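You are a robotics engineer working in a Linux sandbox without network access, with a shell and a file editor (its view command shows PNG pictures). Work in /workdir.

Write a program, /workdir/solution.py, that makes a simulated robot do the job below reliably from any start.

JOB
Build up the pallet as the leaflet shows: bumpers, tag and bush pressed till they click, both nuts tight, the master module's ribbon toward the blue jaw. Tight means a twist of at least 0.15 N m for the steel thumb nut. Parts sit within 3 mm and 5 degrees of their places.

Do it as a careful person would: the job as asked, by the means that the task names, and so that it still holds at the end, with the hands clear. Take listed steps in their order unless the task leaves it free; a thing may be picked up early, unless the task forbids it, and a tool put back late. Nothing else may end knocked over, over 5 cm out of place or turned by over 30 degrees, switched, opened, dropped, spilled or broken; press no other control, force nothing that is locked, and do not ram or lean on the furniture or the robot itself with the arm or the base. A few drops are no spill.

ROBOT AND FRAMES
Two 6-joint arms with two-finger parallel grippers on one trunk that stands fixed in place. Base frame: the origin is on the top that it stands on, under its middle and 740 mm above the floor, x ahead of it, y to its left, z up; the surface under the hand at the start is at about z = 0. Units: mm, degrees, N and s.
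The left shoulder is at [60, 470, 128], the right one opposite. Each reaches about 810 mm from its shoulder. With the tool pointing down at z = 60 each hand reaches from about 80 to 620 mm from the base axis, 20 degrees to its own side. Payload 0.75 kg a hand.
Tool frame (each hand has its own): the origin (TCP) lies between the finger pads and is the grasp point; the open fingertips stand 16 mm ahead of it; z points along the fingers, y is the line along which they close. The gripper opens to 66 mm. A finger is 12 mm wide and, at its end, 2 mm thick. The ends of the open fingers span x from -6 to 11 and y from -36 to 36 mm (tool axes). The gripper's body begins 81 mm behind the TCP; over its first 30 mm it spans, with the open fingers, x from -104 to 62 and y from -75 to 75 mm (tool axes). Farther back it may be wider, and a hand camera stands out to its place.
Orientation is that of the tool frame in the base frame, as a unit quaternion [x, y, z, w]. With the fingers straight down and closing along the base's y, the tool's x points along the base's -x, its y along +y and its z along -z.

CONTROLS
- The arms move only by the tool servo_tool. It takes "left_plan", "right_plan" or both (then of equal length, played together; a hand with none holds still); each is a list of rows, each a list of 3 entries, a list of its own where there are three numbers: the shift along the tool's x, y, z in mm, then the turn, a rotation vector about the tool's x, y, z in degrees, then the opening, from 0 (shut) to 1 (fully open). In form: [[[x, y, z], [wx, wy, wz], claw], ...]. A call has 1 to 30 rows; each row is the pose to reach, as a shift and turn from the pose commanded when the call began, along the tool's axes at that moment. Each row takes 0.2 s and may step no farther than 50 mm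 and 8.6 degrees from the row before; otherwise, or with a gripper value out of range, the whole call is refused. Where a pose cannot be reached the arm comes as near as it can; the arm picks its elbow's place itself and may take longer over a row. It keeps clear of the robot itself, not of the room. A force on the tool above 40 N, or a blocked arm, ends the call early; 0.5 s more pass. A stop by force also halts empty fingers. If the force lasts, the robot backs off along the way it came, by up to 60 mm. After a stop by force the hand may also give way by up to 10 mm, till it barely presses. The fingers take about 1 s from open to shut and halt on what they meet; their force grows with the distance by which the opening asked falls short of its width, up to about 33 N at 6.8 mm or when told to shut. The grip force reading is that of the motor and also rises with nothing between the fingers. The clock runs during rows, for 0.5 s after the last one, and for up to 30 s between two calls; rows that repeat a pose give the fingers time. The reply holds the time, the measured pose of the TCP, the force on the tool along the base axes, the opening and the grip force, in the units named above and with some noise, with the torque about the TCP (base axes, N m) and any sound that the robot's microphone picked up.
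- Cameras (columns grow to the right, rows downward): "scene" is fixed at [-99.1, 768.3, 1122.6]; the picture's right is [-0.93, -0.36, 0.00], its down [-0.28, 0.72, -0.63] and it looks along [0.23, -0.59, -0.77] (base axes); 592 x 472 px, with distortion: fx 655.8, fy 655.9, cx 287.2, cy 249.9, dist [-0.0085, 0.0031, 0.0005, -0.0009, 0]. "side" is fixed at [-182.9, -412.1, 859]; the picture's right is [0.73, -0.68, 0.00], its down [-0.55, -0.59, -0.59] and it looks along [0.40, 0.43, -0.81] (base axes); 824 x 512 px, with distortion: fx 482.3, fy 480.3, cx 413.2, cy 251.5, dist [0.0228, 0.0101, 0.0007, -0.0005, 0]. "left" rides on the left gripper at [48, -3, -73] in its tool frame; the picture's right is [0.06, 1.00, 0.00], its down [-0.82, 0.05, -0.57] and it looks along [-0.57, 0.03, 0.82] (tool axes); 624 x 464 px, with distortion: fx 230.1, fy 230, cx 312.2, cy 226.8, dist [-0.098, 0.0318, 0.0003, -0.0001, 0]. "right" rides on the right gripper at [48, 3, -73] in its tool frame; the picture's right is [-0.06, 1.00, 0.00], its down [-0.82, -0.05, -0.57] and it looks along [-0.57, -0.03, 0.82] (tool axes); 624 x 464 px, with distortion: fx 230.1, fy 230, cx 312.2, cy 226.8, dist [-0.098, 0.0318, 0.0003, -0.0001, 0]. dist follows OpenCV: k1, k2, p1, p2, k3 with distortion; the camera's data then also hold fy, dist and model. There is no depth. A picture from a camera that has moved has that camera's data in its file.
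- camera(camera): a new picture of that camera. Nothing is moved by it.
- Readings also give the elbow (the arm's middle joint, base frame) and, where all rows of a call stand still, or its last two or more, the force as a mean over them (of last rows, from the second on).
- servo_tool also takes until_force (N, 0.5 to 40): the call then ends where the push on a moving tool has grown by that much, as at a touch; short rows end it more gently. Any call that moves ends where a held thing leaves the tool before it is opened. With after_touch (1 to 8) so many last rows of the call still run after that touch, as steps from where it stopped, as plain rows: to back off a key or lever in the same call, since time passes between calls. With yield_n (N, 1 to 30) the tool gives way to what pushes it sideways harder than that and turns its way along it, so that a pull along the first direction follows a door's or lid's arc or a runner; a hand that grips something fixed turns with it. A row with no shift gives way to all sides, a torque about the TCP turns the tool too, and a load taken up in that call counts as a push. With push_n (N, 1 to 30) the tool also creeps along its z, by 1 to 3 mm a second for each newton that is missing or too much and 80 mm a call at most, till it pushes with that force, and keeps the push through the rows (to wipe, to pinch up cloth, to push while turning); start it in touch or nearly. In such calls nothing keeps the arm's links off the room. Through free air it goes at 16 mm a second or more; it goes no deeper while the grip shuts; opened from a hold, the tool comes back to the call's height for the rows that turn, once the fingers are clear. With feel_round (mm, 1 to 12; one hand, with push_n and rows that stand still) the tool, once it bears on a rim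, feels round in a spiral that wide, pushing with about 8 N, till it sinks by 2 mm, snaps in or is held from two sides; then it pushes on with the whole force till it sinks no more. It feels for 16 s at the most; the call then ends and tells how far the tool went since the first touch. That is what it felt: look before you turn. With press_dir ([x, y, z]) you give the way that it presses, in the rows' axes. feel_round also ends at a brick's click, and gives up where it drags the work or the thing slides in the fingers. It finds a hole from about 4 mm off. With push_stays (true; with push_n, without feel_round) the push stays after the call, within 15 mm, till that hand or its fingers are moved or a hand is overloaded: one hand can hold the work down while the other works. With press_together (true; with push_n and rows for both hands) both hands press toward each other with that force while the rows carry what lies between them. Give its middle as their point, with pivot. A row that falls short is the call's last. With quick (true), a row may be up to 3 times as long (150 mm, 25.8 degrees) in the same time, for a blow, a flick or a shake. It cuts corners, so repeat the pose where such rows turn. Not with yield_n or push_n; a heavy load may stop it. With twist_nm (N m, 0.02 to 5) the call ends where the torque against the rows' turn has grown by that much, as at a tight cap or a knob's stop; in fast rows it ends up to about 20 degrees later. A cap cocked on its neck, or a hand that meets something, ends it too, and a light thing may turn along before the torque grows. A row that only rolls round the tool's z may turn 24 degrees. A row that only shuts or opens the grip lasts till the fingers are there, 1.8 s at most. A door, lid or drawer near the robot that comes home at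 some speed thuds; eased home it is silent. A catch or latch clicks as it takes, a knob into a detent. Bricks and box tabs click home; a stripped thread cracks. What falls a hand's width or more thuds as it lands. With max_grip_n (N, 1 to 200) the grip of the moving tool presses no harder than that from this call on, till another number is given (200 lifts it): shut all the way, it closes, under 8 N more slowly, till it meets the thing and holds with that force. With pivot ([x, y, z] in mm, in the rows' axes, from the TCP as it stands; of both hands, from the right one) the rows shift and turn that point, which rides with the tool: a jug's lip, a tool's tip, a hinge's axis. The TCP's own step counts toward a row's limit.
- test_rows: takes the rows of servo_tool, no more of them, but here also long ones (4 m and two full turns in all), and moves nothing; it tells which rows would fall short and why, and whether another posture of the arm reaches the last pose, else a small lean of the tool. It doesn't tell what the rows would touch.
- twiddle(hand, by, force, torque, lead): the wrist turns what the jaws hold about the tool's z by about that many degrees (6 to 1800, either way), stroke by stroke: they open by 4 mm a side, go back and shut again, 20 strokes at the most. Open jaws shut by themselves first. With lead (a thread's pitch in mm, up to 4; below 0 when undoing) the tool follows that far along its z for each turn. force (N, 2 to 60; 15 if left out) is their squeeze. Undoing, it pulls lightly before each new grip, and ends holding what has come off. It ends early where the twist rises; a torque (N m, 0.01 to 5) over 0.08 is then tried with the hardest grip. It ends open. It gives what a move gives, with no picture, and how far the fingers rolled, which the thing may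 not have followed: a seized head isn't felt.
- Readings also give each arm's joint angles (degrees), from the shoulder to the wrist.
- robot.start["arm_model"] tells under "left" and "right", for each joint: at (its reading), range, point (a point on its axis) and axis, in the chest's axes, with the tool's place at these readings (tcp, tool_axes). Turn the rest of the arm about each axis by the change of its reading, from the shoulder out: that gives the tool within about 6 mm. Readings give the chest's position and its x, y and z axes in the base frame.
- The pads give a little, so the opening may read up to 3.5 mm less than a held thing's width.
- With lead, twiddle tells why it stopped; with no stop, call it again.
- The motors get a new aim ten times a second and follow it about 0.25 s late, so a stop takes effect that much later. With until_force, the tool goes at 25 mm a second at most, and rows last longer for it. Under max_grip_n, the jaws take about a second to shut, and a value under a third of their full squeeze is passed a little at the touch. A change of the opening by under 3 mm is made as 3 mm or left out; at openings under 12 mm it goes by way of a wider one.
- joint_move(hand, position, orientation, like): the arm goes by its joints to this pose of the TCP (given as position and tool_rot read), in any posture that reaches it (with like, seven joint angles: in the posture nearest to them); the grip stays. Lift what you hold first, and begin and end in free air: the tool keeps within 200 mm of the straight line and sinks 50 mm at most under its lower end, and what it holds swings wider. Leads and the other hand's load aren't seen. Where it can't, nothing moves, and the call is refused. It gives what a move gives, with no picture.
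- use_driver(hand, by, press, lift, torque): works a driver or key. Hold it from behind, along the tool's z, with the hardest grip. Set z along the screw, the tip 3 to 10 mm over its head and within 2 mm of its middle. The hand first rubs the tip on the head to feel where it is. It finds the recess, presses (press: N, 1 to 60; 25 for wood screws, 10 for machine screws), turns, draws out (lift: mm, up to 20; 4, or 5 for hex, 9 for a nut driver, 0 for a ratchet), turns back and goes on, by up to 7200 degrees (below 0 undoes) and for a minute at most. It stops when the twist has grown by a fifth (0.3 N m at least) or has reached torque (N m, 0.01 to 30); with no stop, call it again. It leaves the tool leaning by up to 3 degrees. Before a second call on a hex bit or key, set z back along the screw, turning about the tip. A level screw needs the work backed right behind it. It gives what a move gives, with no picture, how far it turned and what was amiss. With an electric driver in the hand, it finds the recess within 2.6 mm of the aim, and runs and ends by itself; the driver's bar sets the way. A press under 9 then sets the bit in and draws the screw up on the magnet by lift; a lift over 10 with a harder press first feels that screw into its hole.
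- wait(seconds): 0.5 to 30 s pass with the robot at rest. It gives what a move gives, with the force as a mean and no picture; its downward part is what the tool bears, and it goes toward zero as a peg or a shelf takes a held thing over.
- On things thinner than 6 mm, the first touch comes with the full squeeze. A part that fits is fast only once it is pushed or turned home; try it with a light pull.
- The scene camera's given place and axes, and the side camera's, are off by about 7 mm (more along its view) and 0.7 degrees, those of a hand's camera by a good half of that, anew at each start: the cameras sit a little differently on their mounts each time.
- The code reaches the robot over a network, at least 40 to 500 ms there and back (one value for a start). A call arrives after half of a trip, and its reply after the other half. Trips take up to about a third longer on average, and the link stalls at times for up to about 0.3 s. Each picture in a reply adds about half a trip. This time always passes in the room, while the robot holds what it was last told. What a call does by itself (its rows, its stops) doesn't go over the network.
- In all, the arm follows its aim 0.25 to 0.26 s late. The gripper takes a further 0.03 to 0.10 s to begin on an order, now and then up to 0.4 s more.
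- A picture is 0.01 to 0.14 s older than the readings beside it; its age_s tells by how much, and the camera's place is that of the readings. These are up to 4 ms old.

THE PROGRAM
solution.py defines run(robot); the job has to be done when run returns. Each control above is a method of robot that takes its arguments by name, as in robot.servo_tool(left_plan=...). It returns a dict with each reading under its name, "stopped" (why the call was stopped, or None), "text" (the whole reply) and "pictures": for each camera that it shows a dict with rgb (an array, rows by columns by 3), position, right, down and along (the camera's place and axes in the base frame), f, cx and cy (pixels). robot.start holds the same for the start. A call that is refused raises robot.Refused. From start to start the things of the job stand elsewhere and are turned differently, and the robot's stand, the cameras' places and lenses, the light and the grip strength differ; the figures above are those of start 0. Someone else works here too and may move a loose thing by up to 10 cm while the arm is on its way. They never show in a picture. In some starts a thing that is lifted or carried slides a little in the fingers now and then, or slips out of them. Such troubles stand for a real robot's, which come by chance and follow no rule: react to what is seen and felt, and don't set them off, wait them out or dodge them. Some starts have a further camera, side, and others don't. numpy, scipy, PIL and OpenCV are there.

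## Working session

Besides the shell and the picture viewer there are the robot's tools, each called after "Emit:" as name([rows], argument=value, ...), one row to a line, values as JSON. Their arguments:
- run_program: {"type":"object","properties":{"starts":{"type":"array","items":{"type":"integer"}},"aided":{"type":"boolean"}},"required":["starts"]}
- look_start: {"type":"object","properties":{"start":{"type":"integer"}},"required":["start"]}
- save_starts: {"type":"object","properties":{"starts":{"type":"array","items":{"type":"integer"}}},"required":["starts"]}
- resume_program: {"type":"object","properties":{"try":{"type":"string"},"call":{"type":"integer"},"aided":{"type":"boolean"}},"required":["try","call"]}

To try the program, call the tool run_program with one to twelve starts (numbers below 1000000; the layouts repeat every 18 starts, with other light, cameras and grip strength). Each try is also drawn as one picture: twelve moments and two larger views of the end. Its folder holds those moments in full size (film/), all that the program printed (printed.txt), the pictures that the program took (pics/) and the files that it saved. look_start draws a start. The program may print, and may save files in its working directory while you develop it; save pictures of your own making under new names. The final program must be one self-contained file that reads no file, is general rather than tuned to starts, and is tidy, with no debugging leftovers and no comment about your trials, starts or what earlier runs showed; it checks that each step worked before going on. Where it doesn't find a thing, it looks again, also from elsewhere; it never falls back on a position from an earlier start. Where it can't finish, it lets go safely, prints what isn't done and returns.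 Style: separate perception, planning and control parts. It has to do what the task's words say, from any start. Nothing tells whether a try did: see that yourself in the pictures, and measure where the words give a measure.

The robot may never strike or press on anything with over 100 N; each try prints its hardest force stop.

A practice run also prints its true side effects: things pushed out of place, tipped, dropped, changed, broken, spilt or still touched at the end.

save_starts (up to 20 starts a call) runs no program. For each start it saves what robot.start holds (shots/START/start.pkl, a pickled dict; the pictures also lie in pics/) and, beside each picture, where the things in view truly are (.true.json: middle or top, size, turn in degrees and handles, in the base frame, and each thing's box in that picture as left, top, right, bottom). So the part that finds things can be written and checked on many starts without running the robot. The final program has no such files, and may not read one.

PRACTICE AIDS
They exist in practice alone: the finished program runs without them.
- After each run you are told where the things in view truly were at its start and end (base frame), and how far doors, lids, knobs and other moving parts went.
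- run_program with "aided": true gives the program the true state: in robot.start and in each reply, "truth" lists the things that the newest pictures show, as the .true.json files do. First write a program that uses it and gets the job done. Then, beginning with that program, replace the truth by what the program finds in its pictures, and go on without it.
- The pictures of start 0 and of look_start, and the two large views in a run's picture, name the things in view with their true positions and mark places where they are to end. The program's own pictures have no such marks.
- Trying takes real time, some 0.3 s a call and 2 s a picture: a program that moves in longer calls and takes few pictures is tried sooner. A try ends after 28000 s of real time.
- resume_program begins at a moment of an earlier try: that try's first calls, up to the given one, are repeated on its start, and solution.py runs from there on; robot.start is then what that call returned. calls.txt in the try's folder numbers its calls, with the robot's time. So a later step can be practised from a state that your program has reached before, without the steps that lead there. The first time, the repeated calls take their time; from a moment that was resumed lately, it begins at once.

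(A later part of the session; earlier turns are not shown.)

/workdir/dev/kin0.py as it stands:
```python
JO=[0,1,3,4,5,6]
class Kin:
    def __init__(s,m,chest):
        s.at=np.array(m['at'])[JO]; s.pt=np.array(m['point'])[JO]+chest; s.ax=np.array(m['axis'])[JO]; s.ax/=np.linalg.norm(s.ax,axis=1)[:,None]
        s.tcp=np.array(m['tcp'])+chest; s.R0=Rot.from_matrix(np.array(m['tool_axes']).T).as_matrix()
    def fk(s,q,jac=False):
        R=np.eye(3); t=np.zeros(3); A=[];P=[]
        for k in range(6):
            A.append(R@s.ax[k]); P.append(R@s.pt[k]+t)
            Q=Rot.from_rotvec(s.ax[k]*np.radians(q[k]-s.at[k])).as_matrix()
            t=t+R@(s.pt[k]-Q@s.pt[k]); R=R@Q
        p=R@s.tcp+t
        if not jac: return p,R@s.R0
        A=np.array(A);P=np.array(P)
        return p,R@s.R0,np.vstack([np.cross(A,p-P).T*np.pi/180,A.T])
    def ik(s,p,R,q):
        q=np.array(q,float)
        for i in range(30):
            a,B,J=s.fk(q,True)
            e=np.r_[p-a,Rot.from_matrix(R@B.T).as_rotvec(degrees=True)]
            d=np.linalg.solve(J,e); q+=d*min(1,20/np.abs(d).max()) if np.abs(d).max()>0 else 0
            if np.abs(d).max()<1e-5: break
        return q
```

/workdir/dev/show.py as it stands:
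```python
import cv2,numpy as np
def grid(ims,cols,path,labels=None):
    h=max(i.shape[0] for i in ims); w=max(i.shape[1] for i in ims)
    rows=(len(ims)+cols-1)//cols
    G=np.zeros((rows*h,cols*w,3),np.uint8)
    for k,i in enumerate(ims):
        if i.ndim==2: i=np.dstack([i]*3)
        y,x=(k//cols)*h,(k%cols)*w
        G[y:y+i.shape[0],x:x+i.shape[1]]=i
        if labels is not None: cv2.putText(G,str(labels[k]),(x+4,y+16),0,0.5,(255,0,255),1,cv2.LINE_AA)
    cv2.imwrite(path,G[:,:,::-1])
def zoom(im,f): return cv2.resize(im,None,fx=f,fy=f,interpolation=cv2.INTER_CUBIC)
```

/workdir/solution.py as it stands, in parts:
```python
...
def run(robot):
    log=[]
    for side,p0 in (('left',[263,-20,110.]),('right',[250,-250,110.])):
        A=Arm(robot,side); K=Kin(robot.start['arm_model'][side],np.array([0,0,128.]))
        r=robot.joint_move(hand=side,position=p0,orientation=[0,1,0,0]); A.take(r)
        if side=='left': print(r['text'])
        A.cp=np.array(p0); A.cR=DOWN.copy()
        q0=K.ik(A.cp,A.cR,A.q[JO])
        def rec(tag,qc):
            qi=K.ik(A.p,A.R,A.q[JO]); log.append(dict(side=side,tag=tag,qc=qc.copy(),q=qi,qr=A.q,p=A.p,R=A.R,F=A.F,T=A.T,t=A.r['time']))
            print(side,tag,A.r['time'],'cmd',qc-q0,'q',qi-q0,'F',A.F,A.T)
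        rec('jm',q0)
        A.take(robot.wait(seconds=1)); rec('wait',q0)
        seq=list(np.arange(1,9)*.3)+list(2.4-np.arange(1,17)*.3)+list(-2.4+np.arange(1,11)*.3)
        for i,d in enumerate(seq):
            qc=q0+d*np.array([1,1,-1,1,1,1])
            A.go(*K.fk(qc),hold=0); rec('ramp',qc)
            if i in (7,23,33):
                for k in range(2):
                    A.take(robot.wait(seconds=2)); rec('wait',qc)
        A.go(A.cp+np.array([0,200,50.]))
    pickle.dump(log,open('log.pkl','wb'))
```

Emit:
run_program(starts=[0,1])

```text
start 0: the program ran to its end; ended at 98 s after 86 calls; force stops 0; side effects: none; picture: runs/005_start0/film.png
truly, at the start (base frame, mm): switch target middle [201.0, -188.0, 10.0], turned 17.0 degrees; spacer pillar middle [269.0, 376.0, 14.0], turned -70.0 degrees; spacer pillar middle [249.0, -346.0, 14.0], turned -73.0 degrees; nest plate middle [352.0, 331.0, 13.0], turned -70.0 degrees; nest insert middle [269.0, -183.0, 11.0], turned -73.0 degrees; jaw block middle [290.0, -249.0, 15.0], turned -73.0 degrees; master module middle [310.0, -313.0, 18.0], turned 107.0 degrees; lens sleeve middle [313.0, 254.0, 16.0], turned -70.0 degrees; corner bumper middle [208.0, 354.0, 11.0], turned -70.0 degrees; corner bumper middle [187.0, -365.0, 11.0], turned -73.0 degrees; corner bumper middle [228.0, 299.0, 11.0], turned -70.0 degrees; corner bumper middle [170.0, -309.0, 11.0], turned -73.0 degrees; steel thumb nut middle [289.0, 320.0, 12.0], turned -70.0 degrees; steel thumb nut middle [232.0, -288.0, 12.0], turned -73.0 degrees; data tag middle [249.0, 241.0, 11.0], turned -70.0 degrees; sleeve bush middle [152.0, -250.0, 11.0], turned -73.0 degrees
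truly, at the end (base frame, mm): switch target middle [201.0, -188.0, 10.0], turned 17.0 degrees; spacer pillar middle [269.0, 376.0, 14.0], turned -70.0 degrees; spacer pillar middle [249.0, -346.0, 14.0], turned -73.0 degrees; nest plate middle [352.0, 331.0, 13.0], turned -70.0 degrees; nest insert middle [269.0, -183.0, 11.0], turned -73.0 degrees; jaw block middle [290.0, -249.0, 15.0], turned -73.0 degrees; master module middle [310.0, -313.0, 18.0], turned 107.0 degrees; lens sleeve middle [313.0, 254.0, 16.0], turned -70.0 degrees; corner bumper middle [208.0, 354.0, 11.0], turned -70.0 degrees; corner bumper middle [187.0, -365.0, 11.0], turned -73.0 degrees; corner bumper middle [228.0, 299.0, 11.0], turned -70.0 degrees; corner bumper middle [170.0, -309.0, 11.0], turned -73.0 degrees; steel thumb nut middle [289.0, 320.0, 12.0], turned -70.0 degrees; steel thumb nut middle [232.0, -288.0, 12.0], turned -73.0 degrees; data tag middle [249.0, 241.0, 11.0], turned -70.0 degrees; sleeve bush middle [152.0, -250.0, 11.0], turned -73.0 degrees
.64 -0.65 -0.6  -0.67] F [2.  5.9 0. ] [-0.13  0.19 -0.03]
right ramp 73.8 cmd [-1.2 -1.2  1.2 -1.2 -1.2 -1.2] q [-1.07  0.58  0.82 -1.05 -0.86 -0.97] F [4.2 5.5 0.8] [ 0.01  0.11 -0.01]
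right ramp 74.6 cmd [-1.5 -1.5  1.5 -1.5 -1.5 -1.5] q [-1.45  0.01  1.43 -1.44 -1.38 -1.17] F [3.9 5.2 0.8] [-0.07  0.18 -0.04]
right ramp 75.4 cmd [-1.8 -1.8  1.8 -1.8 -1.8 -1.8] q [-1.69 -0.07  1.52 -1.62 -1.39 -1.79] F [3.8 5.8 0.3] [-0.13  0.2  -0.06]
right ramp 76.2 cmd [-2.1 -2.1  2.1 -2.1 -2.1 -2.1] q [-2.17 -0.62  1.91 -1.91 -1.64 -2.14] F [4.9 4.8 0. ] [-0.12  0.18 -0.05]
right ramp 77.0 cmd [-2.4 -2.4  2.4 -2.4 -2.4 -2.4] q [-2.47 -0.93  2.26 -2.28 -2.15 -2.5 ] F [3.3 5.5 0.9] [-0.1   0.19 -0.04]
right wait 79.7 cmd [-2.4 -2.4  2.4 -2.4 -2.4 -2.4] q [-2.51 -0.98  2.35 -2.28 -2.2  -2.54] F [ 3.5  4.8 -0.3] [-0.05  0.15 -0.06]
right wait 82.2 cmd [-2.4 -2.4  2.4 -2.4 -2.4 -2.4] q [-2.57 -1.04  2.41 -2.28 -2.21 -2.6 ] F [3.5 4.5 0. ] [-0.08  0.09 -0.04]
right ramp 83.1 cmd [-2.1 -2.1  2.1 -2.1 -2.1 -2.1] q [-2.31 -1.13  2.51 -2.29 -2.2  -2.33] F [ 1.2 -0.2 -2.1] [ 0.17 -0.14  0.04]
right ramp 83.9 cmd [-1.8 -1.8  1.8 -1.8 -1.8 -1.8] q [-2.12 -1.11  2.48 -1.93 -2.19 -1.96] F [ 1.6  0.6 -2.2] [ 0.09 -0.12  0.04]
right ramp 84.7 cmd [-1.5 -1.5  1.5 -1.5 -1.5 -1.5] q [-1.68 -1.07  2.28 -1.74 -1.71 -1.84] F [-2.  -3.  -2.4] [ 0.1  -0.17  0.05]
right ramp 85.5 cmd [-1.2 -1.2  1.2 -1.2 -1.2 -1.2] q [-1.32 -1.05  1.98 -1.55 -1.26 -1.12] F [-2.5 -3.5 -2. ] [ 0.09 -0.19  0.02]
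right ramp 86.3 cmd [-0.9 -0.9  0.9 -0.9 -0.9 -0.9] q [-1.14 -1.02  1.9  -1.1  -1.31 -0.89] F [-2.4 -4.1 -1.9] [ 0.07 -0.11  0.03]
right ramp 87.1 cmd [-0.6 -0.6  0.6 -0.6 -0.6 -0.6] q [-0.91 -0.75  1.53 -0.73 -0.91 -0.95] F [-4.1 -4.9 -2.2] [ 0.08 -0.13  0.03]
right ramp 87.9 cmd [-0.3 -0.3  0.3 -0.3 -0.3 -0.3] q [-0.72 -0.38  1.28 -0.35 -0.73 -0.8 ] F [-3.1 -4.1 -2.2] [ 0.11 -0.16  0.03]
right ramp 88.7 cmd [0. 0. 0. 0. 0. 0.] q [-0.59 -0.04  0.88  0.03 -0.36 -0.95] F [-2.6 -4.  -2.3] [ 0.07 -0.12  0.01]
right ramp 89.5 cmd [ 0.3  0.3 -0.3  0.3  0.3  0.3] q [-0.08  0.44  0.42  0.34  0.01 -0.1 ] F [-2.2 -5.  -2.1] [ 0.09 -0.16  0.04]
right ramp 90.4 cmd [ 0.6  0.6 -0.6  0.6  0.6  0.6] q [0.15 0.45 0.39 0.44 0.11 0.08] F [-3.1 -4.3 -2.4] [ 0.14 -0.17  0.04]
right wait 93.0 cmd [ 0.6  0.6 -0.6  0.6  0.6  0.6] q [0.4  0.52 0.23 0.34 0.12 0.37] F [-2.8 -3.6  0.3] [-0.01 -0.08  0.03]
right wait 95.6 cmd [ 0.6  0.6 -0.6  0.6  0.6  0.6] q [0.41 0.54 0.16 0.34 0.17 0.38] F [-2.4 -2.3  0.2] [ 0.03 -0.07  0.02]

start 1: the program ran to its end; ended at 95 s after 86 calls; force stops 0; side effects: none; picture: runs/005_start1/film.png
truly, at the start (base frame, mm): switch target middle [217.0, -113.0, 10.0], turned 13.0 degrees; spacer pillar middle [289.0, 414.0, 14.0], turned -92.0 degrees; spacer pillar middle [253.0, -274.0, 14.0], turned -77.0 degrees; nest plate middle [350.0, 342.0, 13.0], turned -92.0 degrees; nest insert middle [286.0, -113.0, 11.0], turned -77.0 degrees; jaw block middle [301.0, -182.0, 15.0], turned -77.0 degrees; master module middle [316.0, -247.0, 18.0], turned 103.0 degrees; lens sleeve middle [285.0, 284.0, 16.0], turned -92.0 degrees; corner bumper middle [224.0, 416.0, 11.0], turned -92.0 degrees; corner bumper middle [190.0, -288.0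, 11.0], turned -77.0 degrees; corner bumper middle [222.0, 358.0, 11.0], turned -92.0 degrees; corner bumper middle [177.0, -232.0, 11.0], turned -77.0 degrees; steel thumb nut middle [287.0, 354.0, 12.0], turned -92.0 degrees; steel thumb nut middle [240.0, -216.0, 12.0], turned -77.0 degrees; data tag middle [220.0, 296.0, 11.0], turned -92.0 degrees; sleeve bush middle [164.0, -171.0, 11.0], turned -77.0 degrees
truly, at the end (base frame, mm): switch target middle [217.0, -113.0, 10.0], turned 13.0 degrees; spacer pillar middle [289.0, 414.0, 14.0], turned -92.0 degrees; spacer pillar middle [253.0, -274.0, 14.0], turned -77.0 degrees; nest plate middle [350.0, 342.0, 13.0], turned -92.0 degrees; nest insert middle [286.0, -113.0, 11.0], turned -77.0 degrees; jaw block middle [301.0, -182.0, 15.0], turned -77.0 degrees; master module middle [316.0, -247.0, 18.0], turned 103.0 degrees; lens sleeve middle [285.0, 284.0, 16.0], turned -92.0 degrees; corner bumper middle [224.0, 416.0, 11.0], turned -92.0 degrees; corner bumper middle [190.0, -288.0, 11.0], turned -77.0 degrees; corner bumper middle [222.0, 358.0, 11.0], turned -92.0 degrees; corner bumper middle [177.0, -232.0, 11.0], turned -77.0 degrees; steel thumb nut middle [287.0, 354.0, 12.0], turned -92.0 degrees; steel thumb nut middle [240.0, -216.0, 12.0], turned -77.0 degrees; data tag middle [220.0, 296.0, 11.0], turned -92.0 degrees; sleeve bush middle [164.0, -171.0, 11.0], turned -77.0 degrees
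.58 -0.73] F [5.1 7.2 0.9] [-0.07  0.12 -0.04]
right ramp 71.6 cmd [-1.2 -1.2  1.2 -1.2 -1.2 -1.2] q [-1.    0.29  1.17 -1.14 -1.   -1.08] F [4.3 6.7 0.5] [-0.15  0.13 -0.01]
right ramp 72.3 cmd [-1.5 -1.5  1.5 -1.5 -1.5 -1.5] q [-1.67  0.15  1.3  -1.24 -1.08 -1.71] F [ 3.7  4.  -0.8] [-0.08 -0.01  0.03]
right ramp 73.1 cmd [-1.8 -1.8  1.8 -1.8 -1.8 -1.8] q [-1.79 -0.24  1.66 -1.27 -1.53 -1.7 ] F [4.8 5.4 0.2] [-0.15  0.25 -0.03]
right ramp 73.9 cmd [-2.1 -2.1  2.1 -2.1 -2.1 -2.1] q [-2.11 -0.52  1.98 -1.82 -1.89 -2.23] F [3.6 5.9 0.7] [-0.12  0.17 -0.03]
right ramp 74.7 cmd [-2.4 -2.4  2.4 -2.4 -2.4 -2.4] q [-2.17 -0.95  2.32 -2.29 -2.19 -2.2 ] F [3.3 4.8 0.5] [-0.11  0.18 -0.01]
right wait 77.2 cmd [-2.4 -2.4  2.4 -2.4 -2.4 -2.4] q [-2.21 -1.    2.4  -2.29 -2.21 -2.24] F [ 3.3  4.7 -0.1] [-0.11  0.17  0.01]
right wait 79.8 cmd [-2.4 -2.4  2.4 -2.4 -2.4 -2.4] q [-2.22 -1.07  2.53 -2.29 -2.28 -2.24] F [ 3.1  3.5 -0.7] [-0.05  0.13 -0.02]
right ramp 80.6 cmd [-2.1 -2.1  2.1 -2.1 -2.1 -2.1] q [-2.2  -1.06  2.47 -2.11 -2.24 -2.3 ] F [ 0.4  1.  -1.7] [-0.05 -0.09 -0.02]
right ramp 81.4 cmd [-1.8 -1.8  1.8 -1.8 -1.8 -1.8] q [-1.91 -1.05  2.34 -2.09 -1.78 -2.14] F [-1.2 -3.5 -2.4] [ 0.12 -0.18  0.03]
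right ramp 82.2 cmd [-1.5 -1.5  1.5 -1.5 -1.5 -1.5] q [-1.81 -1.1   2.28 -1.29 -1.79 -1.82] F [-3.1 -3.9 -3.1] [ 0.12 -0.17  0.01]
right ramp 82.9 cmd [-1.2 -1.2  1.2 -1.2 -1.2 -1.2] q [-1.35 -1.11  1.91 -1.2  -1.32 -1.53] F [-3.7 -3.9 -2.2] [ 0.1  -0.17  0.04]
right ramp 83.7 cmd [-0.9 -0.9  0.9 -0.9 -0.9 -0.9] q [-1.08 -0.84  1.61 -0.91 -1.05 -1.15] F [-2.8 -4.8 -2.2] [ 0.17 -0.18  0.04]
right ramp 84.5 cmd [-0.6 -0.6  0.6 -0.6 -0.6 -0.6] q [-0.62 -0.78  1.41 -0.92 -0.91 -0.57] F [-2.7 -4.8 -2.3] [ 0.13 -0.21  0.06]
right ramp 85.2 cmd [-0.3 -0.3  0.3 -0.3 -0.3 -0.3] q [-0.39 -0.31  1.02 -0.44 -0.61 -0.55] F [-3.4 -4.9 -2.2] [ 0.15 -0.23  0.02]
right ramp 86.1 cmd [0. 0. 0. 0. 0. 0.] q [-0.1  -0.1   0.75 -0.06 -0.25 -0.3 ] F [-4.2 -5.1 -1.8] [ 0.12 -0.21  0.02]
right ramp 86.8 cmd [ 0.3  0.3 -0.3  0.3  0.3  0.3] q [ 0.06  0.29  0.54  0.23 -0.19  0.19] F [-3.5 -4.5 -2.9] [ 0.11 -0.19  0.02]
right ramp 87.6 cmd [ 0.6  0.6 -0.6  0.6  0.6  0.6] q [0.27 0.55 0.2  0.71 0.26 0.43] F [-3.3 -4.  -1.5] [ 0.11 -0.21  0.  ]
right wait 90.2 cmd [ 0.6  0.6 -0.6  0.6  0.6  0.6] q [0.32 0.65 0.01 0.71 0.35 0.48] F [-2.6 -3.9 -2.3] [ 0.09 -0.14  0.05]
right wait 92.8 cmd [ 0.6  0.6 -0.6  0.6  0.6  0.6] q [ 0.4   0.66 -0.06  0.62  0.34  0.48] F [-3.5 -3.1 -1.3] [ 0.05 -0.14  0.  ]
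```

```bash
cd /workdir; ls runs; cat runs/005_start0/printed.txt
```

```text
002_start3
003_start0
004_start0
005_start0
005_start1
time: 1.1
left_position: [264.2, -18.0, 107.6]
left_tool_rot: [0.001, 1.0, 0.005, -0.001]
left_wrist_force: [-0.7, 0.6, 1.7]
left_torque: [0.21, 0.0, -0.02]
left_gripper_width: 66.0
left_gripper_force: 0.0
left_joint angles: [67.3, 38.1, 0.0, 55.8, -0.1, 86.8, 67.2]
left_elbow: [148.9, 255.9, 326.9]
right_position: [307.8, -283.6, 281.9]
right_tool_rot: [0.0, 1.0, -0.003, -0.004]
right_wrist_force: [1.9, 1.8, 1.7]
right_torque: [-0.13, 0.1, -0.03]
right_gripper_width: 66.0
right_gripper_force: 0.0
right_joint angles: [36.9, -8.2, 0.0, 89.0, 0.0, 99.8, 36.9]
right_elbow: [72.8, -460.1, 432.9]
chest position: [0.1, 0.1, 127.9]
chest axes: [[1.0, 0.0, 0.0], [0.0, 1.0, 0.0], [0.0, 0.0, 1.0]]
left jm 1.1 cmd [0. 0. 0. 0. 0. 0.] q [-0.16  0.2   0.1  -0.12  0.27 -0.27] F [-0.7  0.6  1.7] [ 0.21  0.   -0.02]
left wait 2.7 cmd [0. 0. 0. 0. 0. 0.] q [-0.16  0.46 -0.05 -0.1   0.42 -0.15] F [-1.3  2.2  0.9] [ 0.17  0.04 -0.05]
left ramp 3.6 cmd [ 0.3  0.3 -0.3  0.3  0.3  0.3] q [ 0.11  0.82 -0.19  0.29  0.48  0.09] F [-3.   8.4 -0.1] [-0.05 -0.1  -0.02]
left ramp 4.4 cmd [ 0.6  0.6 -0.6  0.6  0.6  0.6] q [0.38 0.66 0.14 0.7  0.23 0.22] F [-1.4  2.8  1.3] [-0.04 -0.07  0.  ]
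left ramp 5.3 cmd [ 0.9  0.9 -0.9  0.9  0.9  0.9] q [ 0.72  1.1  -0.07  0.79  0.39  0.67] F [-3.   9.4 -1.6] [-0.14 -0.11 -0.03]
left ramp 6.1 cmd [ 1.2  1.2 -1.2  1.2  1.2  1.2] q [ 0.93  1.51 -0.46  1.18  1.27  0.86] F [-4.5 13.5 -2.5] [-0.17 -0.08 -0.02]
left ramp 6.9 cmd [ 1.5  1.5 -1.5  1.5  1.5  1.5] q [ 1.38  1.6  -0.46  1.2   1.16  1.3 ] F [-3.9  9.5 -1.7] [ 0.07 -0.08 -0.02]
left ramp 7.7 cmd [ 1.8  1.8 -1.8  1.8  1.8  1.8] q [ 1.69  2.07 -0.86  1.66  1.51  1.48] F [-4.6 13.5 -2.8] [-0.19 -0.13 -0.02]
left ramp 8.6 cmd [ 2.1  2.1 -2.1  2.1  2.1  2.1] q [ 1.88  2.26 -0.87  2.02  1.7   1.64] F [-5.7 14.5 -2.6] [-0.17 -0.14 -0.08]
left ramp 9.4 cmd [ 2.4  2.4 -2.4  2.4  2.4  2.4] q [ 2.26  2.35 -1.03  2.    1.87  2.04] F [-3.1  9.2 -0.8] [ 0.08 -0.04 -0.03]
left wait 12.0 cmd [ 2.4  2.4 -2.4  2.4  2.4  2.4] q [ 2.31  2.34 -0.99  2.04  1.72  2.07] F [-1.9  7.2 -0.2] [ 0.07 -0.01 -0.03]
left wait 14.6 cmd [ 2.4  2.4 -2.4  2.4  2.4  2.4] q [ 2.37  2.44 -1.11  2.04  1.74  2.02] F [-2.3  6.4 -0.3] [ 0.03  0.01 -0.04]
left ramp 15.4 cmd [ 2.1  2.1 -2.1  2.1  2.1  2.1] q [ 2.31  2.47 -1.13  2.04  1.74  2.08] F [-1.5  4.1 -0.7] [-0.06 -0.05 -0.03]
left ramp 16.2 cmd [ 1.8  1.8 -1.8  1.8  1.8  1.8] q [ 1.91  2.57 -1.25  2.06  1.67  1.67] F [ 0.6 -3.1  2. ] [0.21 0.1  0.01]
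left ramp 17.1 cmd [ 1.5  1.5 -1.5  1.5  1.5  1.5] q [ 1.66  2.49 -1.12  1.77  1.4   1.43] F [ 2.1 -6.3  2.8] [0.14 0.06 0.04]
left ramp 17.9 cmd [ 1.2  1.2 -1.2  1.2  1.2  1.2] q [ 1.35  2.52 -1.19  1.39  1.42  1.27] F [-3.4  7.8 -2.2] [-0.22 -0.03  0.05]
left ramp 18.7 cmd [ 0.9  0.9 -0.9  0.9  0.9  0.9] q [ 1.07  2.61 -0.8   1.06  0.82  1.11] F [  3.1 -10.4   2.1] [ 0.16  0.11 -0.01]
left ramp 19.5 cmd [ 0.6  0.6 -0.6  0.6  0.6  0.6] q [ 0.77  2.56 -0.47  0.71  0.77  0.83] F [  4.  -10.    1.6] [0.08 0.12 0.01]
left ramp 20.3 cmd [ 0.3  0.3 -0.3  0.3  0.3  0.3] q [ 0.46  2.58 -0.35  0.44  0.66  0.54] F [  5.1 -13.4   2.1] [ 0.18  0.11 -0.02]
left ramp 21.2 cmd [0. 0. 0. 0. 0. 0.] q [ 0.17  2.54  0.53  0.17 -0.16  0.38] F [  4.1 -13.1  -0.2] [0.09 0.1  0.01]
left ramp 22.1 cmd [-0.3 -0.3  0.3 -0.3 -0.3 -0.3] q [-0.25  2.59  0.39 -0.    0.   -0.02] F [ 2.7 -7.6 -2.4] [-0.17  0.03  0.05]
left ramp 22.9 cmd [-0.6 -0.6  0.6 -0.6 -0.6 -0.6] q [-0.57  2.18  0.69 -0.26 -0.49 -0.32] F [  6.3 -15.1   0.8] [0.17 0.13 0.03]
left ramp 23.7 cmd [-0.9 -0.9  0.9 -0.9 -0.9 -0.9] q [-0.91  2.04  0.9  -0.5  -0.65 -1.09] F [ 2.4 -5.6 -3. ] [-0.17  0.   -0.01]
left ramp 24.5 cmd [-1.2 -1.2  1.2 -1.2 -1.2 -1.2] q [-1.1   1.69  0.86 -0.79 -0.77 -1.26] F [  6.6 -14.4   1.5] [0.21 0.17 0.04]
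left ramp 25.5 cmd [-1.5 -1.5  1.5 -1.5 -1.5 -1.5] q [-1.34  1.57  1.08 -1.16 -0.9  -1.46] F [  4.3 -10.8   0. ] [0.05 0.08 0.02]
left ramp 26.3 cmd [-1.8 -1.8  1.8 -1.8 -1.8 -1.8] q [-1.76  0.97  1.92 -1.29 -1.71 -1.86] F [  6.2 -14.6   1.3] [0.15 0.13 0.04]
left ramp 27.2 cmd [-2.1 -2.1  2.1 -2.1 -2.1 -2.1] q [-2.07  0.87  1.99 -1.66 -1.72 -2.02] F [  3.6 -10.9  -0.1] [-0.07  0.02  0.02]
left ramp 28.0 cmd [-2.4 -2.4  2.4 -2.4 -2.4 -2.4] q [-2.26  0.31  2.58 -2.15 -2.36 -2.15] F [  5.2 -14.1   1.1] [0.17 0.15 0.03]
left wait 30.6 cmd [-2.4 -2.4  2.4 -2.4 -2.4 -2.4] q [-2.32  0.14  2.81 -2.1  -2.52 -2.21] F [  5.2 -11.2   1.4] [0.13 0.1  0.03]
left wait 33.2 cmd [-2.4 -2.4  2.4 -2.4 -2.4 -2.4] q [-2.32  0.02  2.97 -2.21 -2.61 -2.19] F [  5.1 -10.5   0.3] [0.12 0.09 0.04]
left ramp 34.0 cmd [-2.1 -2.1  2.1 -2.1 -2.1 -2.1] q [-2.34  0.03  2.88 -2.04 -2.34 -2.12] F [-0.6  1.9 -3.2] [-0.17 -0.11  0.  ]
left ramp 35.0 cmd [-1.8 -1.8  1.8 -1.8 -1.8 -1.8] q [-2.   -0.01  2.88 -1.89 -2.34 -1.91] F [ 0.3  0.9 -2. ] [-0.08 -0.11 -0.03]
left ramp 35.9 cmd [-1.5 -1.5  1.5 -1.5 -1.5 -1.5] q [-1.53 -0.01  2.28 -1.82 -1.58 -1.59] F [-2.7  7.4 -3.3] [-0.14 -0.15  0.01]
left ramp 36.7 cmd [-1.2 -1.2  1.2 -1.2 -1.2 -1.2] q [-1.34 -0.1   2.2  -1.31 -1.42 -1.45] F [-3.8  7.1 -3. ] [-0.18 -0.13 -0.03]
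left ramp 37.5 cmd [-0.9 -0.9  0.9 -0.9 -0.9 -0.9] q [-1.14  0.02  1.18 -0.84 -0.44 -1.31] F [-5.2 10.6 -4. ] [-0.13 -0.13  0.  ]
left ramp 38.3 cmd [-0.6 -0.6  0.6 -0.6 -0.6 -0.6] q [-0.7  -0.03  1.16 -0.74 -0.58 -0.88] F [-4.9 10.4 -2.4] [-0.08 -0.06  0.01]
left ramp 39.1 cmd [-0.3 -0.3  0.3 -0.3 -0.3 -0.3] q [-0.4  -0.11  1.27 -0.33 -0.68 -0.6 ] F [-4.9 12.8 -2.8] [-0.16 -0.08 -0.01]
left ramp 39.9 cmd [0. 0. 0. 0. 0. 0.] q [-0.17  0.68  0.13  0.07  0.21 -0.41] F [-5.7 13.1 -2.6] [-0.14 -0.13 -0.01]
left ramp 40.7 cmd [ 0.3  0.3 -0.3  0.3  0.3  0.3] q [ 0.22  0.68  0.15  0.07  0.19 -0.13] F [-2.4  7.6 -0.8] [ 0.06 -0.06 -0.02]
left ramp 41.5 cmd [ 0.6  0.6 -0.6  0.6  0.6  0.6] q [ 0.48  1.25 -0.39  0.59  0.73  0.67] F [-6.4 14.3 -2.2] [-0.15 -0.12 -0.03]
left wait 44.2 cmd [ 0.6  0.6 -0.6  0.6  0.6  0.6] q [ 0.51  1.3  -0.52  0.64  0.71  0.7 ] F [-3.3 11.6 -1.9] [-0.18 -0.14  0.  ]
left wait 46.8 cmd [ 0.6  0.6 -0.6  0.6  0.6  0.6] q [ 0.52  1.37 -0.67  0.64  0.78  0.6 ] F [-2.9  8.5 -1. ] [-0.15 -0.11 -0.03]
right jm 50.5 cmd [0. 0. 0. 0. 0. 0.] q [-0.15  0.08 -0.19  0.11  0.35 -0.08] F [1.1 0.2 3.7] [-0.1   0.12  0.01]
right wait 52.1 cmd [0. 0. 0. 0. 0. 0.] q [-0.16  0.1   0.08  0.11  0.05 -0.2 ] F [ 0.8 -0.2  3.1] [-0.12  0.12  0.01]
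right ramp 52.9 cmd [ 0.3  0.3 -0.3  0.3  0.3  0.3] q [0.28 0.34 0.08 0.04 0.06 0.26] F [-2.1 -2.6 -0.7] [ 0.14 -0.07  0.03]
right ramp 53.7 cmd [ 0.6  0.6 -0.6  0.6  0.6  0.6] q [ 0.34  0.73 -0.01  0.73  0.45  0.27] F [-3.9 -4.5 -3.1] [ 0.08 -0.16  0.03]
right ramp 54.5 cmd [ 0.9  0.9 -0.9  0.9  0.9  0.9] q [ 0.75  0.8  -0.13  0.73  0.49  0.56] F [-2.3 -4.8 -2.2] [ 0.13 -0.2   0.03]
right ramp 55.3 cmd [ 1.2  1.2 -1.2  1.2  1.2  1.2] q [ 1.04  0.98 -0.53  1.05  1.09  1.07] F [-4.1 -4.6 -2.4] [ 0.12 -0.15  0.06]
right ramp 56.1 cmd [ 1.5  1.5 -1.5  1.5  1.5  1.5] q [ 1.28  1.4  -0.76  1.26  1.21  1.11] F [-2.5 -5.4 -2.8] [ 0.14 -0.18  0.06]
right ramp 57.0 cmd [ 1.8  1.8 -1.8  1.8  1.8  1.8] q [ 1.58  1.63 -0.89  1.66  1.39  1.71] F [-3.1 -3.8 -1.8] [ 0.09 -0.13  0.02]
right ramp 57.8 cmd [ 2.1  2.1 -2.1  2.1  2.1  2.1] q [ 1.97  2.11 -1.45  1.98  1.83  1.86] F [-2.8 -4.7 -0.8] [ 0.11 -0.19  0.04]
right ramp 58.6 cmd [ 2.4  2.4 -2.4  2.4  2.4  2.4] q [ 2.4   2.27 -1.57  2.29  2.    2.16] F [-2.4 -4.5 -0.8] [ 0.1  -0.18  0.04]
right wait 61.2 cmd [ 2.4  2.4 -2.4  2.4  2.4  2.4] q [ 2.44  2.3  -1.67  2.29  2.06  2.21] F [-1.8 -2.9  0.1] [ 0.09 -0.14  0.03]
right wait 63.8 cmd [ 2.4  2.4 -2.4  2.4  2.4  2.4] q [ 2.44  2.32 -1.71  2.29  2.08  2.21] F [-1.8 -2.8 -0.9] [ 0.09 -0.13  0.06]
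right ramp 64.6 cmd [ 2.1  2.1 -2.1  2.1  2.1  2.1] q [ 2.35  2.28 -1.71  2.19  2.06  2.16] F [-2.3 -1.4  0.9] [-0.01  0.07 -0.04]
right ramp 65.4 cmd [ 1.8  1.8 -1.8  1.8  1.8  1.8] q [ 2.28  2.3  -1.7   1.72  1.84  2.16] F [0.9 1.9 2.6] [-0.11  0.14 -0.02]
right ramp 66.2 cmd [ 1.5  1.5 -1.5  1.5  1.5  1.5] q [ 1.77  2.28 -1.66  1.7   1.83  1.77] F [1.6 2.5 2.1] [ 0.    0.04 -0.03]
right ramp 67.2 cmd [ 1.2  1.2 -1.2  1.2  1.2  1.2] q [ 1.16  2.23 -1.12  1.04  1.16  1.31] F [3.6 3.1 0. ] [-0.11  0.11  0.01]
right ramp 68.1 cmd [ 0.9  0.9 -0.9  0.9  0.9  0.9] q [ 1.04  2.19 -0.95  0.94  0.96  1.11] F [3.5 4.5 0.5] [-0.12  0.15 -0.04]
right ramp 68.9 cmd [ 0.6  0.6 -0.6  0.6  0.6  0.6] q [ 1.02  2.2  -0.82  0.66  0.76  1.08] F [3.8 4.5 2.1] [-0.11  0.15  0.  ]
right ramp 69.7 cmd [ 0.3  0.3 -0.3  0.3  0.3  0.3] q [ 0.39  2.17 -0.58  0.45  0.56  0.2 ] F [3.2 4.9 0.6] [-0.12  0.16 -0.04]
right ramp 70.5 cmd [0. 0. 0. 0. 0. 0.] q [-0.06  1.85 -0.15  0.12 -0.08 -0.34] F [5.  4.7 0.8] [-0.09  0.16 -0.04]
right ramp 71.3 cmd [-0.3 -0.3  0.3 -0.3 -0.3 -0.3] q [-0.43  1.61 -0.04 -0.07 -0.11 -0.4 ] F [ 3.4  6.3 -1.3] [ 0.    0.06 -0.04]
right ramp 72.1 cmd [-0.6 -0.6  0.6 -0.6 -0.6 -0.6] q [-0.33  1.16  0.31 -0.73 -0.36 -0.36] F [3.8 6.2 0.9] [-0.09  0.15 -0.02]
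right ramp 73.0 cmd [-0.9 -0.9  0.9 -0.9 -0.9 -0.9] q [-0.95  0.97  0.64 -0.65 -0.6  -0.67] F [2.  5.9 0. ] [-0.13  0.19 -0.03]
right ramp 73.8 cmd [-1.2 -1.2  1.2 -1.2 -1.2 -1.2] q [-1.07  0.58  0.82 -1.05 -0.86 -0.97] F [4.2 5.5 0.8] [ 0.01  0.11 -0.01]
right ramp 74.6 cmd [-1.5 -1.5  1.5 -1.5 -1.5 -1.5] q [-1.45  0.01  1.43 -1.44 -1.38 -1.17] F [3.9 5.2 0.8] [-0.07  0.18 -0.04]
right ramp 75.4 cmd [-1.8 -1.8  1.8 -1.8 -1.8 -1.8] q [-1.69 -0.07  1.52 -1.62 -1.39 -1.79] F [3.8 5.8 0.3] [-0.13  0.2  -0.06]
right ramp 76.2 cmd [-2.1 -2.1  2.1 -2.1 -2.1 -2.1] q [-2.17 -0.62  1.91 -1.91 -1.64 -2.14] F [4.9 4.8 0. ] [-0.12  0.18 -0.05]
right ramp 77.0 cmd [-2.4 -2.4  2.4 -2.4 -2.4 -2.4] q [-2.47 -0.93  2.26 -2.28 -2.15 -2.5 ] F [3.3 5.5 0.9] [-0.1   0.19 -0.04]
right wait 79.7 cmd [-2.4 -2.4  2.4 -2.4 -2.4 -2.4] q [-2.51 -0.98  2.35 -2.28 -2.2  -2.54] F [ 3.5  4.8 -0.3] [-0.05  0.15 -0.06]
right wait 82.2 cmd [-2.4 -2.4  2.4 -2.4 -2.4 -2.4] q [-2.57 -1.04  2.41 -2.28 -2.21 -2.6 ] F [3.5 4.5 0. ] [-0.08  0.09 -0.04]
right ramp 83.1 cmd [-2.1 -2.1  2.1 -2.1 -2.1 -2.1] q [-2.31 -1.13  2.51 -2.29 -2.2  -2.33] F [ 1.2 -0.2 -2.1] [ 0.17 -0.14  0.04]
right ramp 83.9 cmd [-1.8 -1.8  1.8 -1.8 -1.8 -1.8] q [-2.12 -1.11  2.48 -1.93 -2.19 -1.96] F [ 1.6  0.6 -2.2] [ 0.09 -0.12  0.04]
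right ramp 84.7 cmd [-1.5 -1.5  1.5 -1.5 -1.5 -1.5] q [-1.68 -1.07  2.28 -1.74 -1.71 -1.84] F [-2.  -3.  -2.4] [ 0.1  -0.17  0.05]
right ramp 85.5 cmd [-1.2 -1.2  1.2 -1.2 -1.2 -1.2] q [-1.32 -1.05  1.98 -1.55 -1.26 -1.12] F [-2.5 -3.5 -2. ] [ 0.09 -0.19  0.02]
right ramp 86.3 cmd [-0.9 -0.9  0.9 -0.9 -0.9 -0.9] q [-1.14 -1.02  1.9  -1.1  -1.31 -0.89] F [-2.4 -4.1 -1.9] [ 0.07 -0.11  0.03]
right ramp 87.1 cmd [-0.6 -0.6  0.6 -0.6 -0.6 -0.6] q [-0.91 -0.75  1.53 -0.73 -0.91 -0.95] F [-4.1 -4.9 -2.2] [ 0.08 -0.13  0.03]
right ramp 87.9 cmd [-0.3 -0.3  0.3 -0.3 -0.3 -0.3] q [-0.72 -0.38  1.28 -0.35 -0.73 -0.8 ] F [-3.1 -4.1 -2.2] [ 0.11 -0.16  0.03]
right ramp 88.7 cmd [0. 0. 0. 0. 0. 0.] q [-0.59 -0.04  0.88  0.03 -0.36 -0.95] F [-2.6 -4.  -2.3] [ 0.07 -0.12  0.01]
right ramp 89.5 cmd [ 0.3  0.3 -0.3  0.3  0.3  0.3] q [-0.08  0.44  0.42  0.34  0.01 -0.1 ] F [-2.2 -5.  -2.1] [ 0.09 -0.16  0.04]
right ramp 90.4 cmd [ 0.6  0.6 -0.6  0.6  0.6  0.6] q [0.15 0.45 0.39 0.44 0.11 0.08] F [-3.1 -4.3 -2.4] [ 0.14 -0.17  0.04]
right wait 93.0 cmd [ 0.6  0.6 -0.6  0.6  0.6  0.6] q [0.4  0.52 0.23 0.34 0.12 0.37] F [-2.8 -3.6  0.3] [-0.01 -0.08  0.03]
right wait 95.6 cmd [ 0.6  0.6 -0.6  0.6  0.6  0.6] q [0.41 0.54 0.16 0.34 0.17 0.38] F [-2.4 -2.3  0.2] [ 0.03 -0.07  0.02]
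```

```bash
cd /workdir; python3 - <<'E'
exec(open('dev/base0.py').read()); exec(open('dev/kin0.py').read())
import matplotlib; matplotlib.use('Agg'); import matplotlib.pyplot as plt
fig,ax=plt.subplots(4,9,figsize=(24,11))
row=0
for st in (0,1):
  s=pickle.load(open(f'shots/{st}/start.pkl','rb'))
  log=pickle.load(open(f'runs/005_start{st}/log.pkl','rb'))
  for h in ('left','right'):
    K=Kin(s['arm_model'][h],np.array([0,0,128.]))
    l=[x for x in log if x['side']==h]
    qc=np.array([x['qc'] for x in l]); q=np.array([x['q'] for x in l]); 
    tau=np.array([K.fk(x['q'],True)[2].T@np.r_[x['F']*180/np.pi/1000,x['T']] for x in l])
    for j in range(6):
        ax[row,j].plot(qc[:,j]-qc[0,j],q[:,j]-qc[:,j],'.-'); ax[row,j].plot(qc[:,j]-qc[0,j],tau[:,j]*(0.3 if j<3 else 2),'r.-',lw=.5); ax[row,j].grid()
    e=np.array([x['p']-K.fk(x['qc'])[0] for x in l])
    for j in range(3): ax[row,6+j].plot(e[:,j],'.-'); ax[row,6+j].grid()
    row+=1
plt.tight_layout(); plt.savefig('/tmp/a.png',dpi=80)
E
```

```text
Traceback (most recent call last):
  File "<stdin>", line 2, in <module>
ModuleNotFoundError: No module named 'matplotlib'
```

View /tmp/a.png

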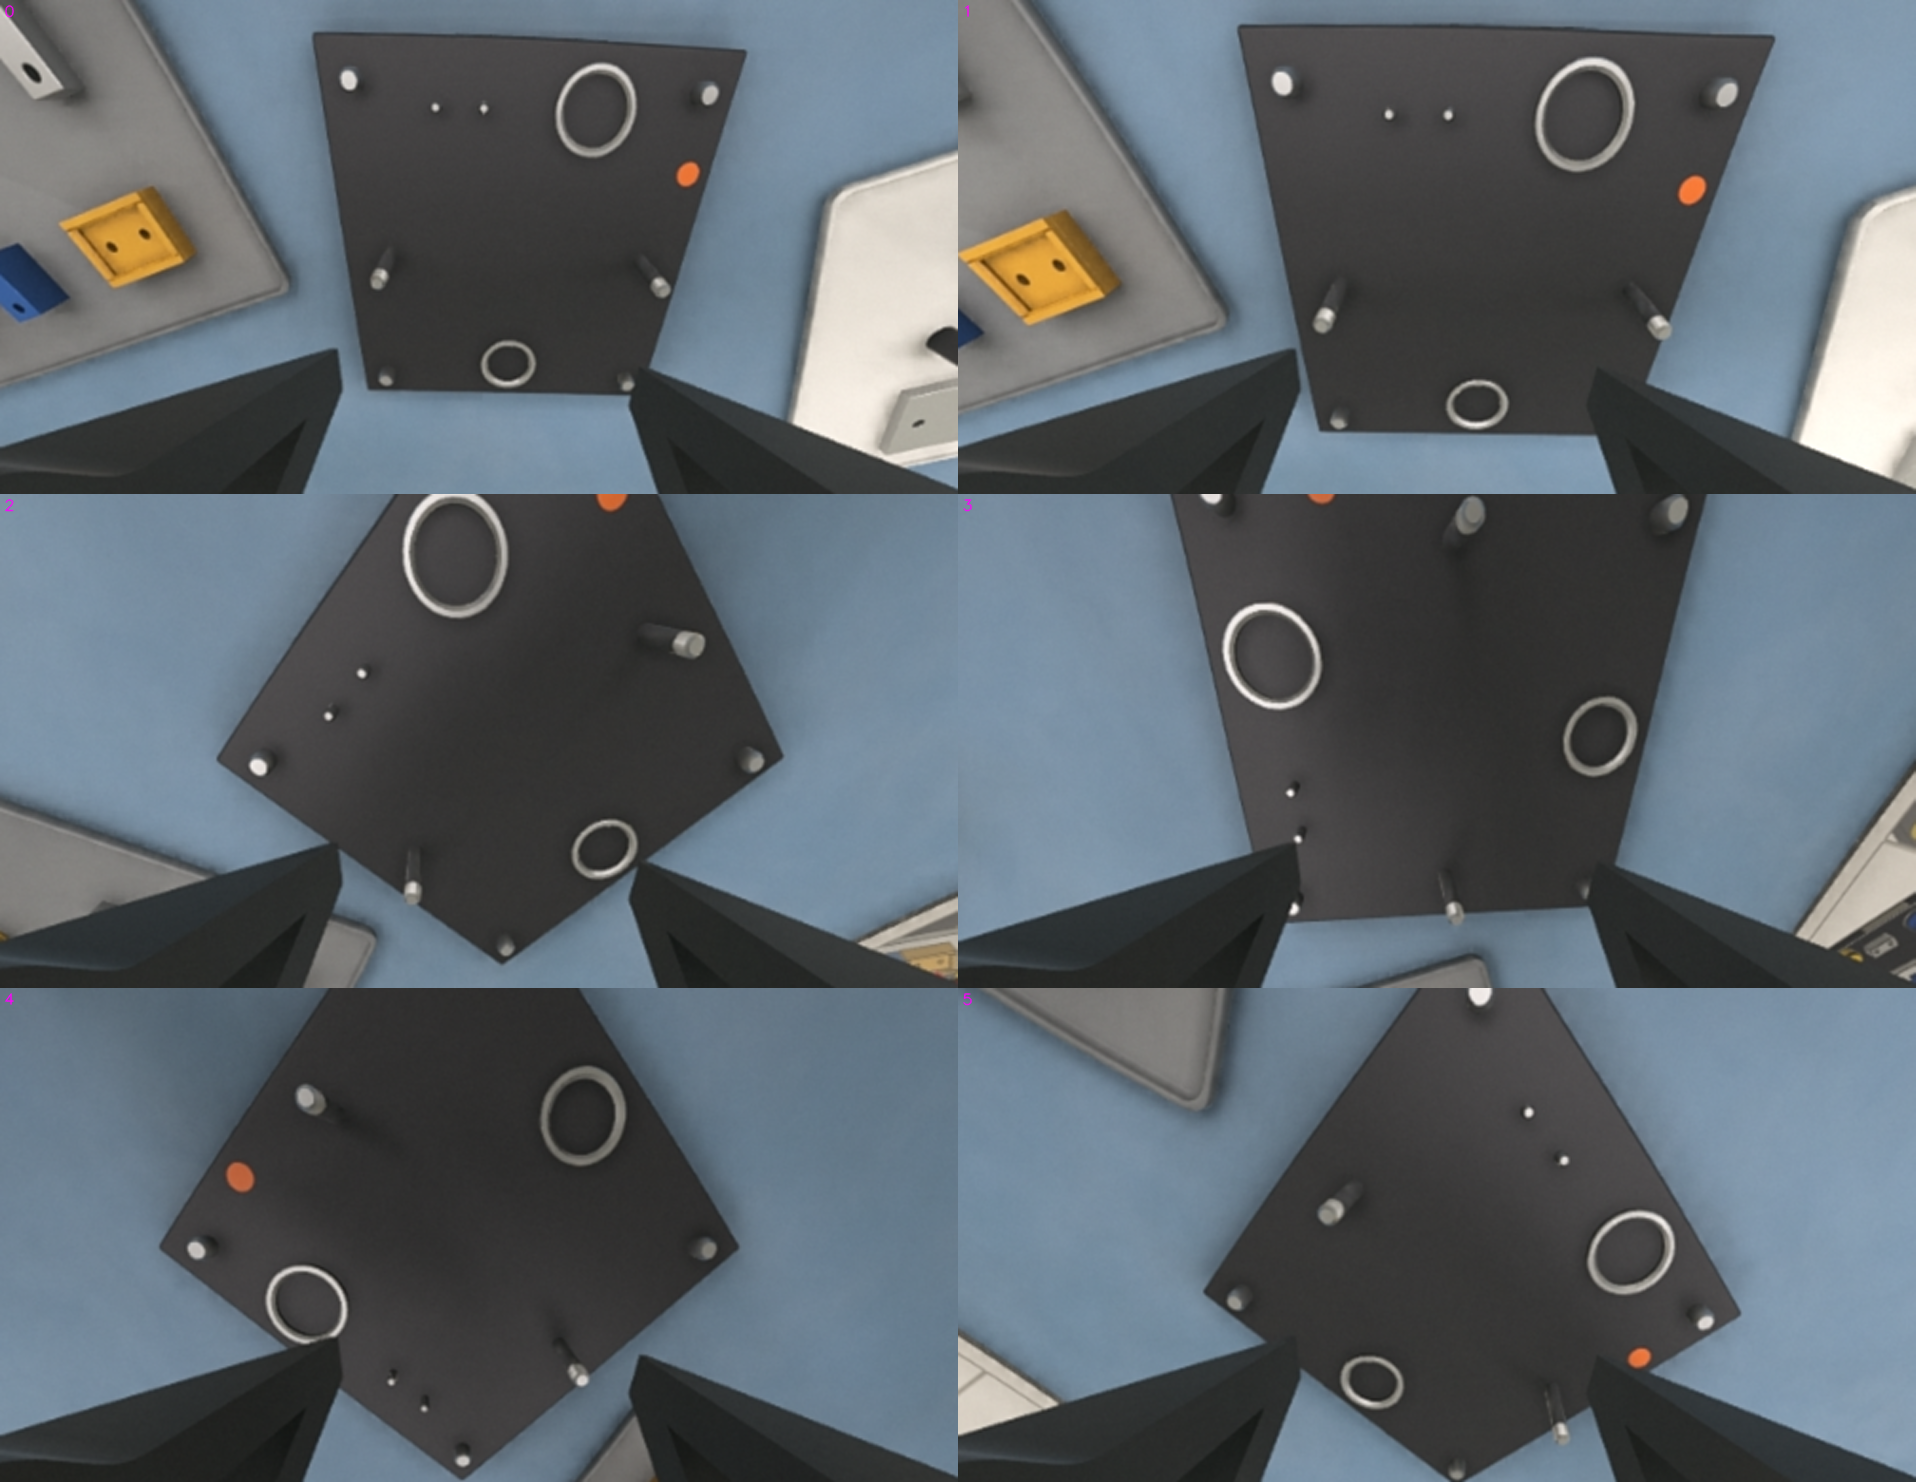

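```bash
cd /workdir; cat >> dev/show.py <<'E'
COL=[(0,0,220),(220,0,0),(0,150,0),(200,0,200),(0,150,150),(120,120,0)]
def plot(series,w=260,h=220,title='',line=True):
    im=np.full((h,w,3),255,np.uint8)
    series=[(np.arange(len(s)),np.asarray(s,float)) if not isinstance(s,tuple) else (np.asarray(s[0],float),np.asarray(s[1],float)) for s in series]
    X=np.concatenate([s[0] for s in series]); Y=np.concatenate([s[1] for s in series])
    x0,x1,y0,y1=X.min(),X.max()+1e-9,Y.min(),Y.max()+1e-9
    f=lambda x,y:(int(35+(x-x0)/(x1-x0)*(w-42)),int(h-16-(y-y0)/(y1-y0)*(h-32)))
    st=10**np.floor(np.log10((y1-y0)/2)); st*= 5 if (y1-y0)/st>14 else (2 if (y1-y0)/st>7 else 1)
    for y in np.arange(np.ceil(y0/st),y1/st)*st:
        cv2.line(im,f(x0,y),f(x1,y),(215,215,215)); cv2.putText(im,f'{y:.3g}',(0,f(x0,y)[1]+4),0,.35,(0,0,0))
    cv2.putText(im,f'{x0:.3g}',(30,h-3),0,.35,(0,0,0)); cv2.putText(im,f'{x1:.3g}',(w-35,h-3),0,.35,(0,0,0)); cv2.putText(im,title,(40,11),0,.4,(0,0,0))
    for k,(x,y) in enumerate(series):
        P=[f(a,b) for a,b in zip(x,y)]
        if line: cv2.polylines(im,[np.array(P)],False,COL[k%6],1,cv2.LINE_AA)
        for p in P: cv2.circle(im,p,2,COL[k%6],-1)
    return im
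E
python3 - <<'E'
exec(open('dev/base0.py').read()); exec(open('dev/kin0.py').read()); exec(open('dev/show.py').read())
ims=[]
for st in (0,1):
  s=pickle.load(open(f'shots/{st}/start.pkl','rb'))
  log=pickle.load(open(f'runs/005_start{st}/log.pkl','rb'))
  for h in ('left','right'):
    K=Kin(s['arm_model'][h],np.array([0,0,128.]))
    l=[x for x in log if x['side']==h]
    qc=np.array([x['qc'] for x in l]); q=np.array([x['q'] for x in l]); 
    tau=np.array([K.fk(x['q'],True)[2].T@np.r_[x['F']*180/np.pi/1000,x['T']] for x in l])
    for j in range(6):
        ims.append(plot([q[:,j]-qc[:,j],tau[:,j]*(0.3 if j<3 else 2)],title=f'{st} {h} j{j}'))
    e=np.array([x['p']-K.fk(x['qc'])[0] for x in l])
    ims.append(plot(list(e.T)))
grid(ims,7,'/tmp/a.png')
E
```

```text
(no output)
```

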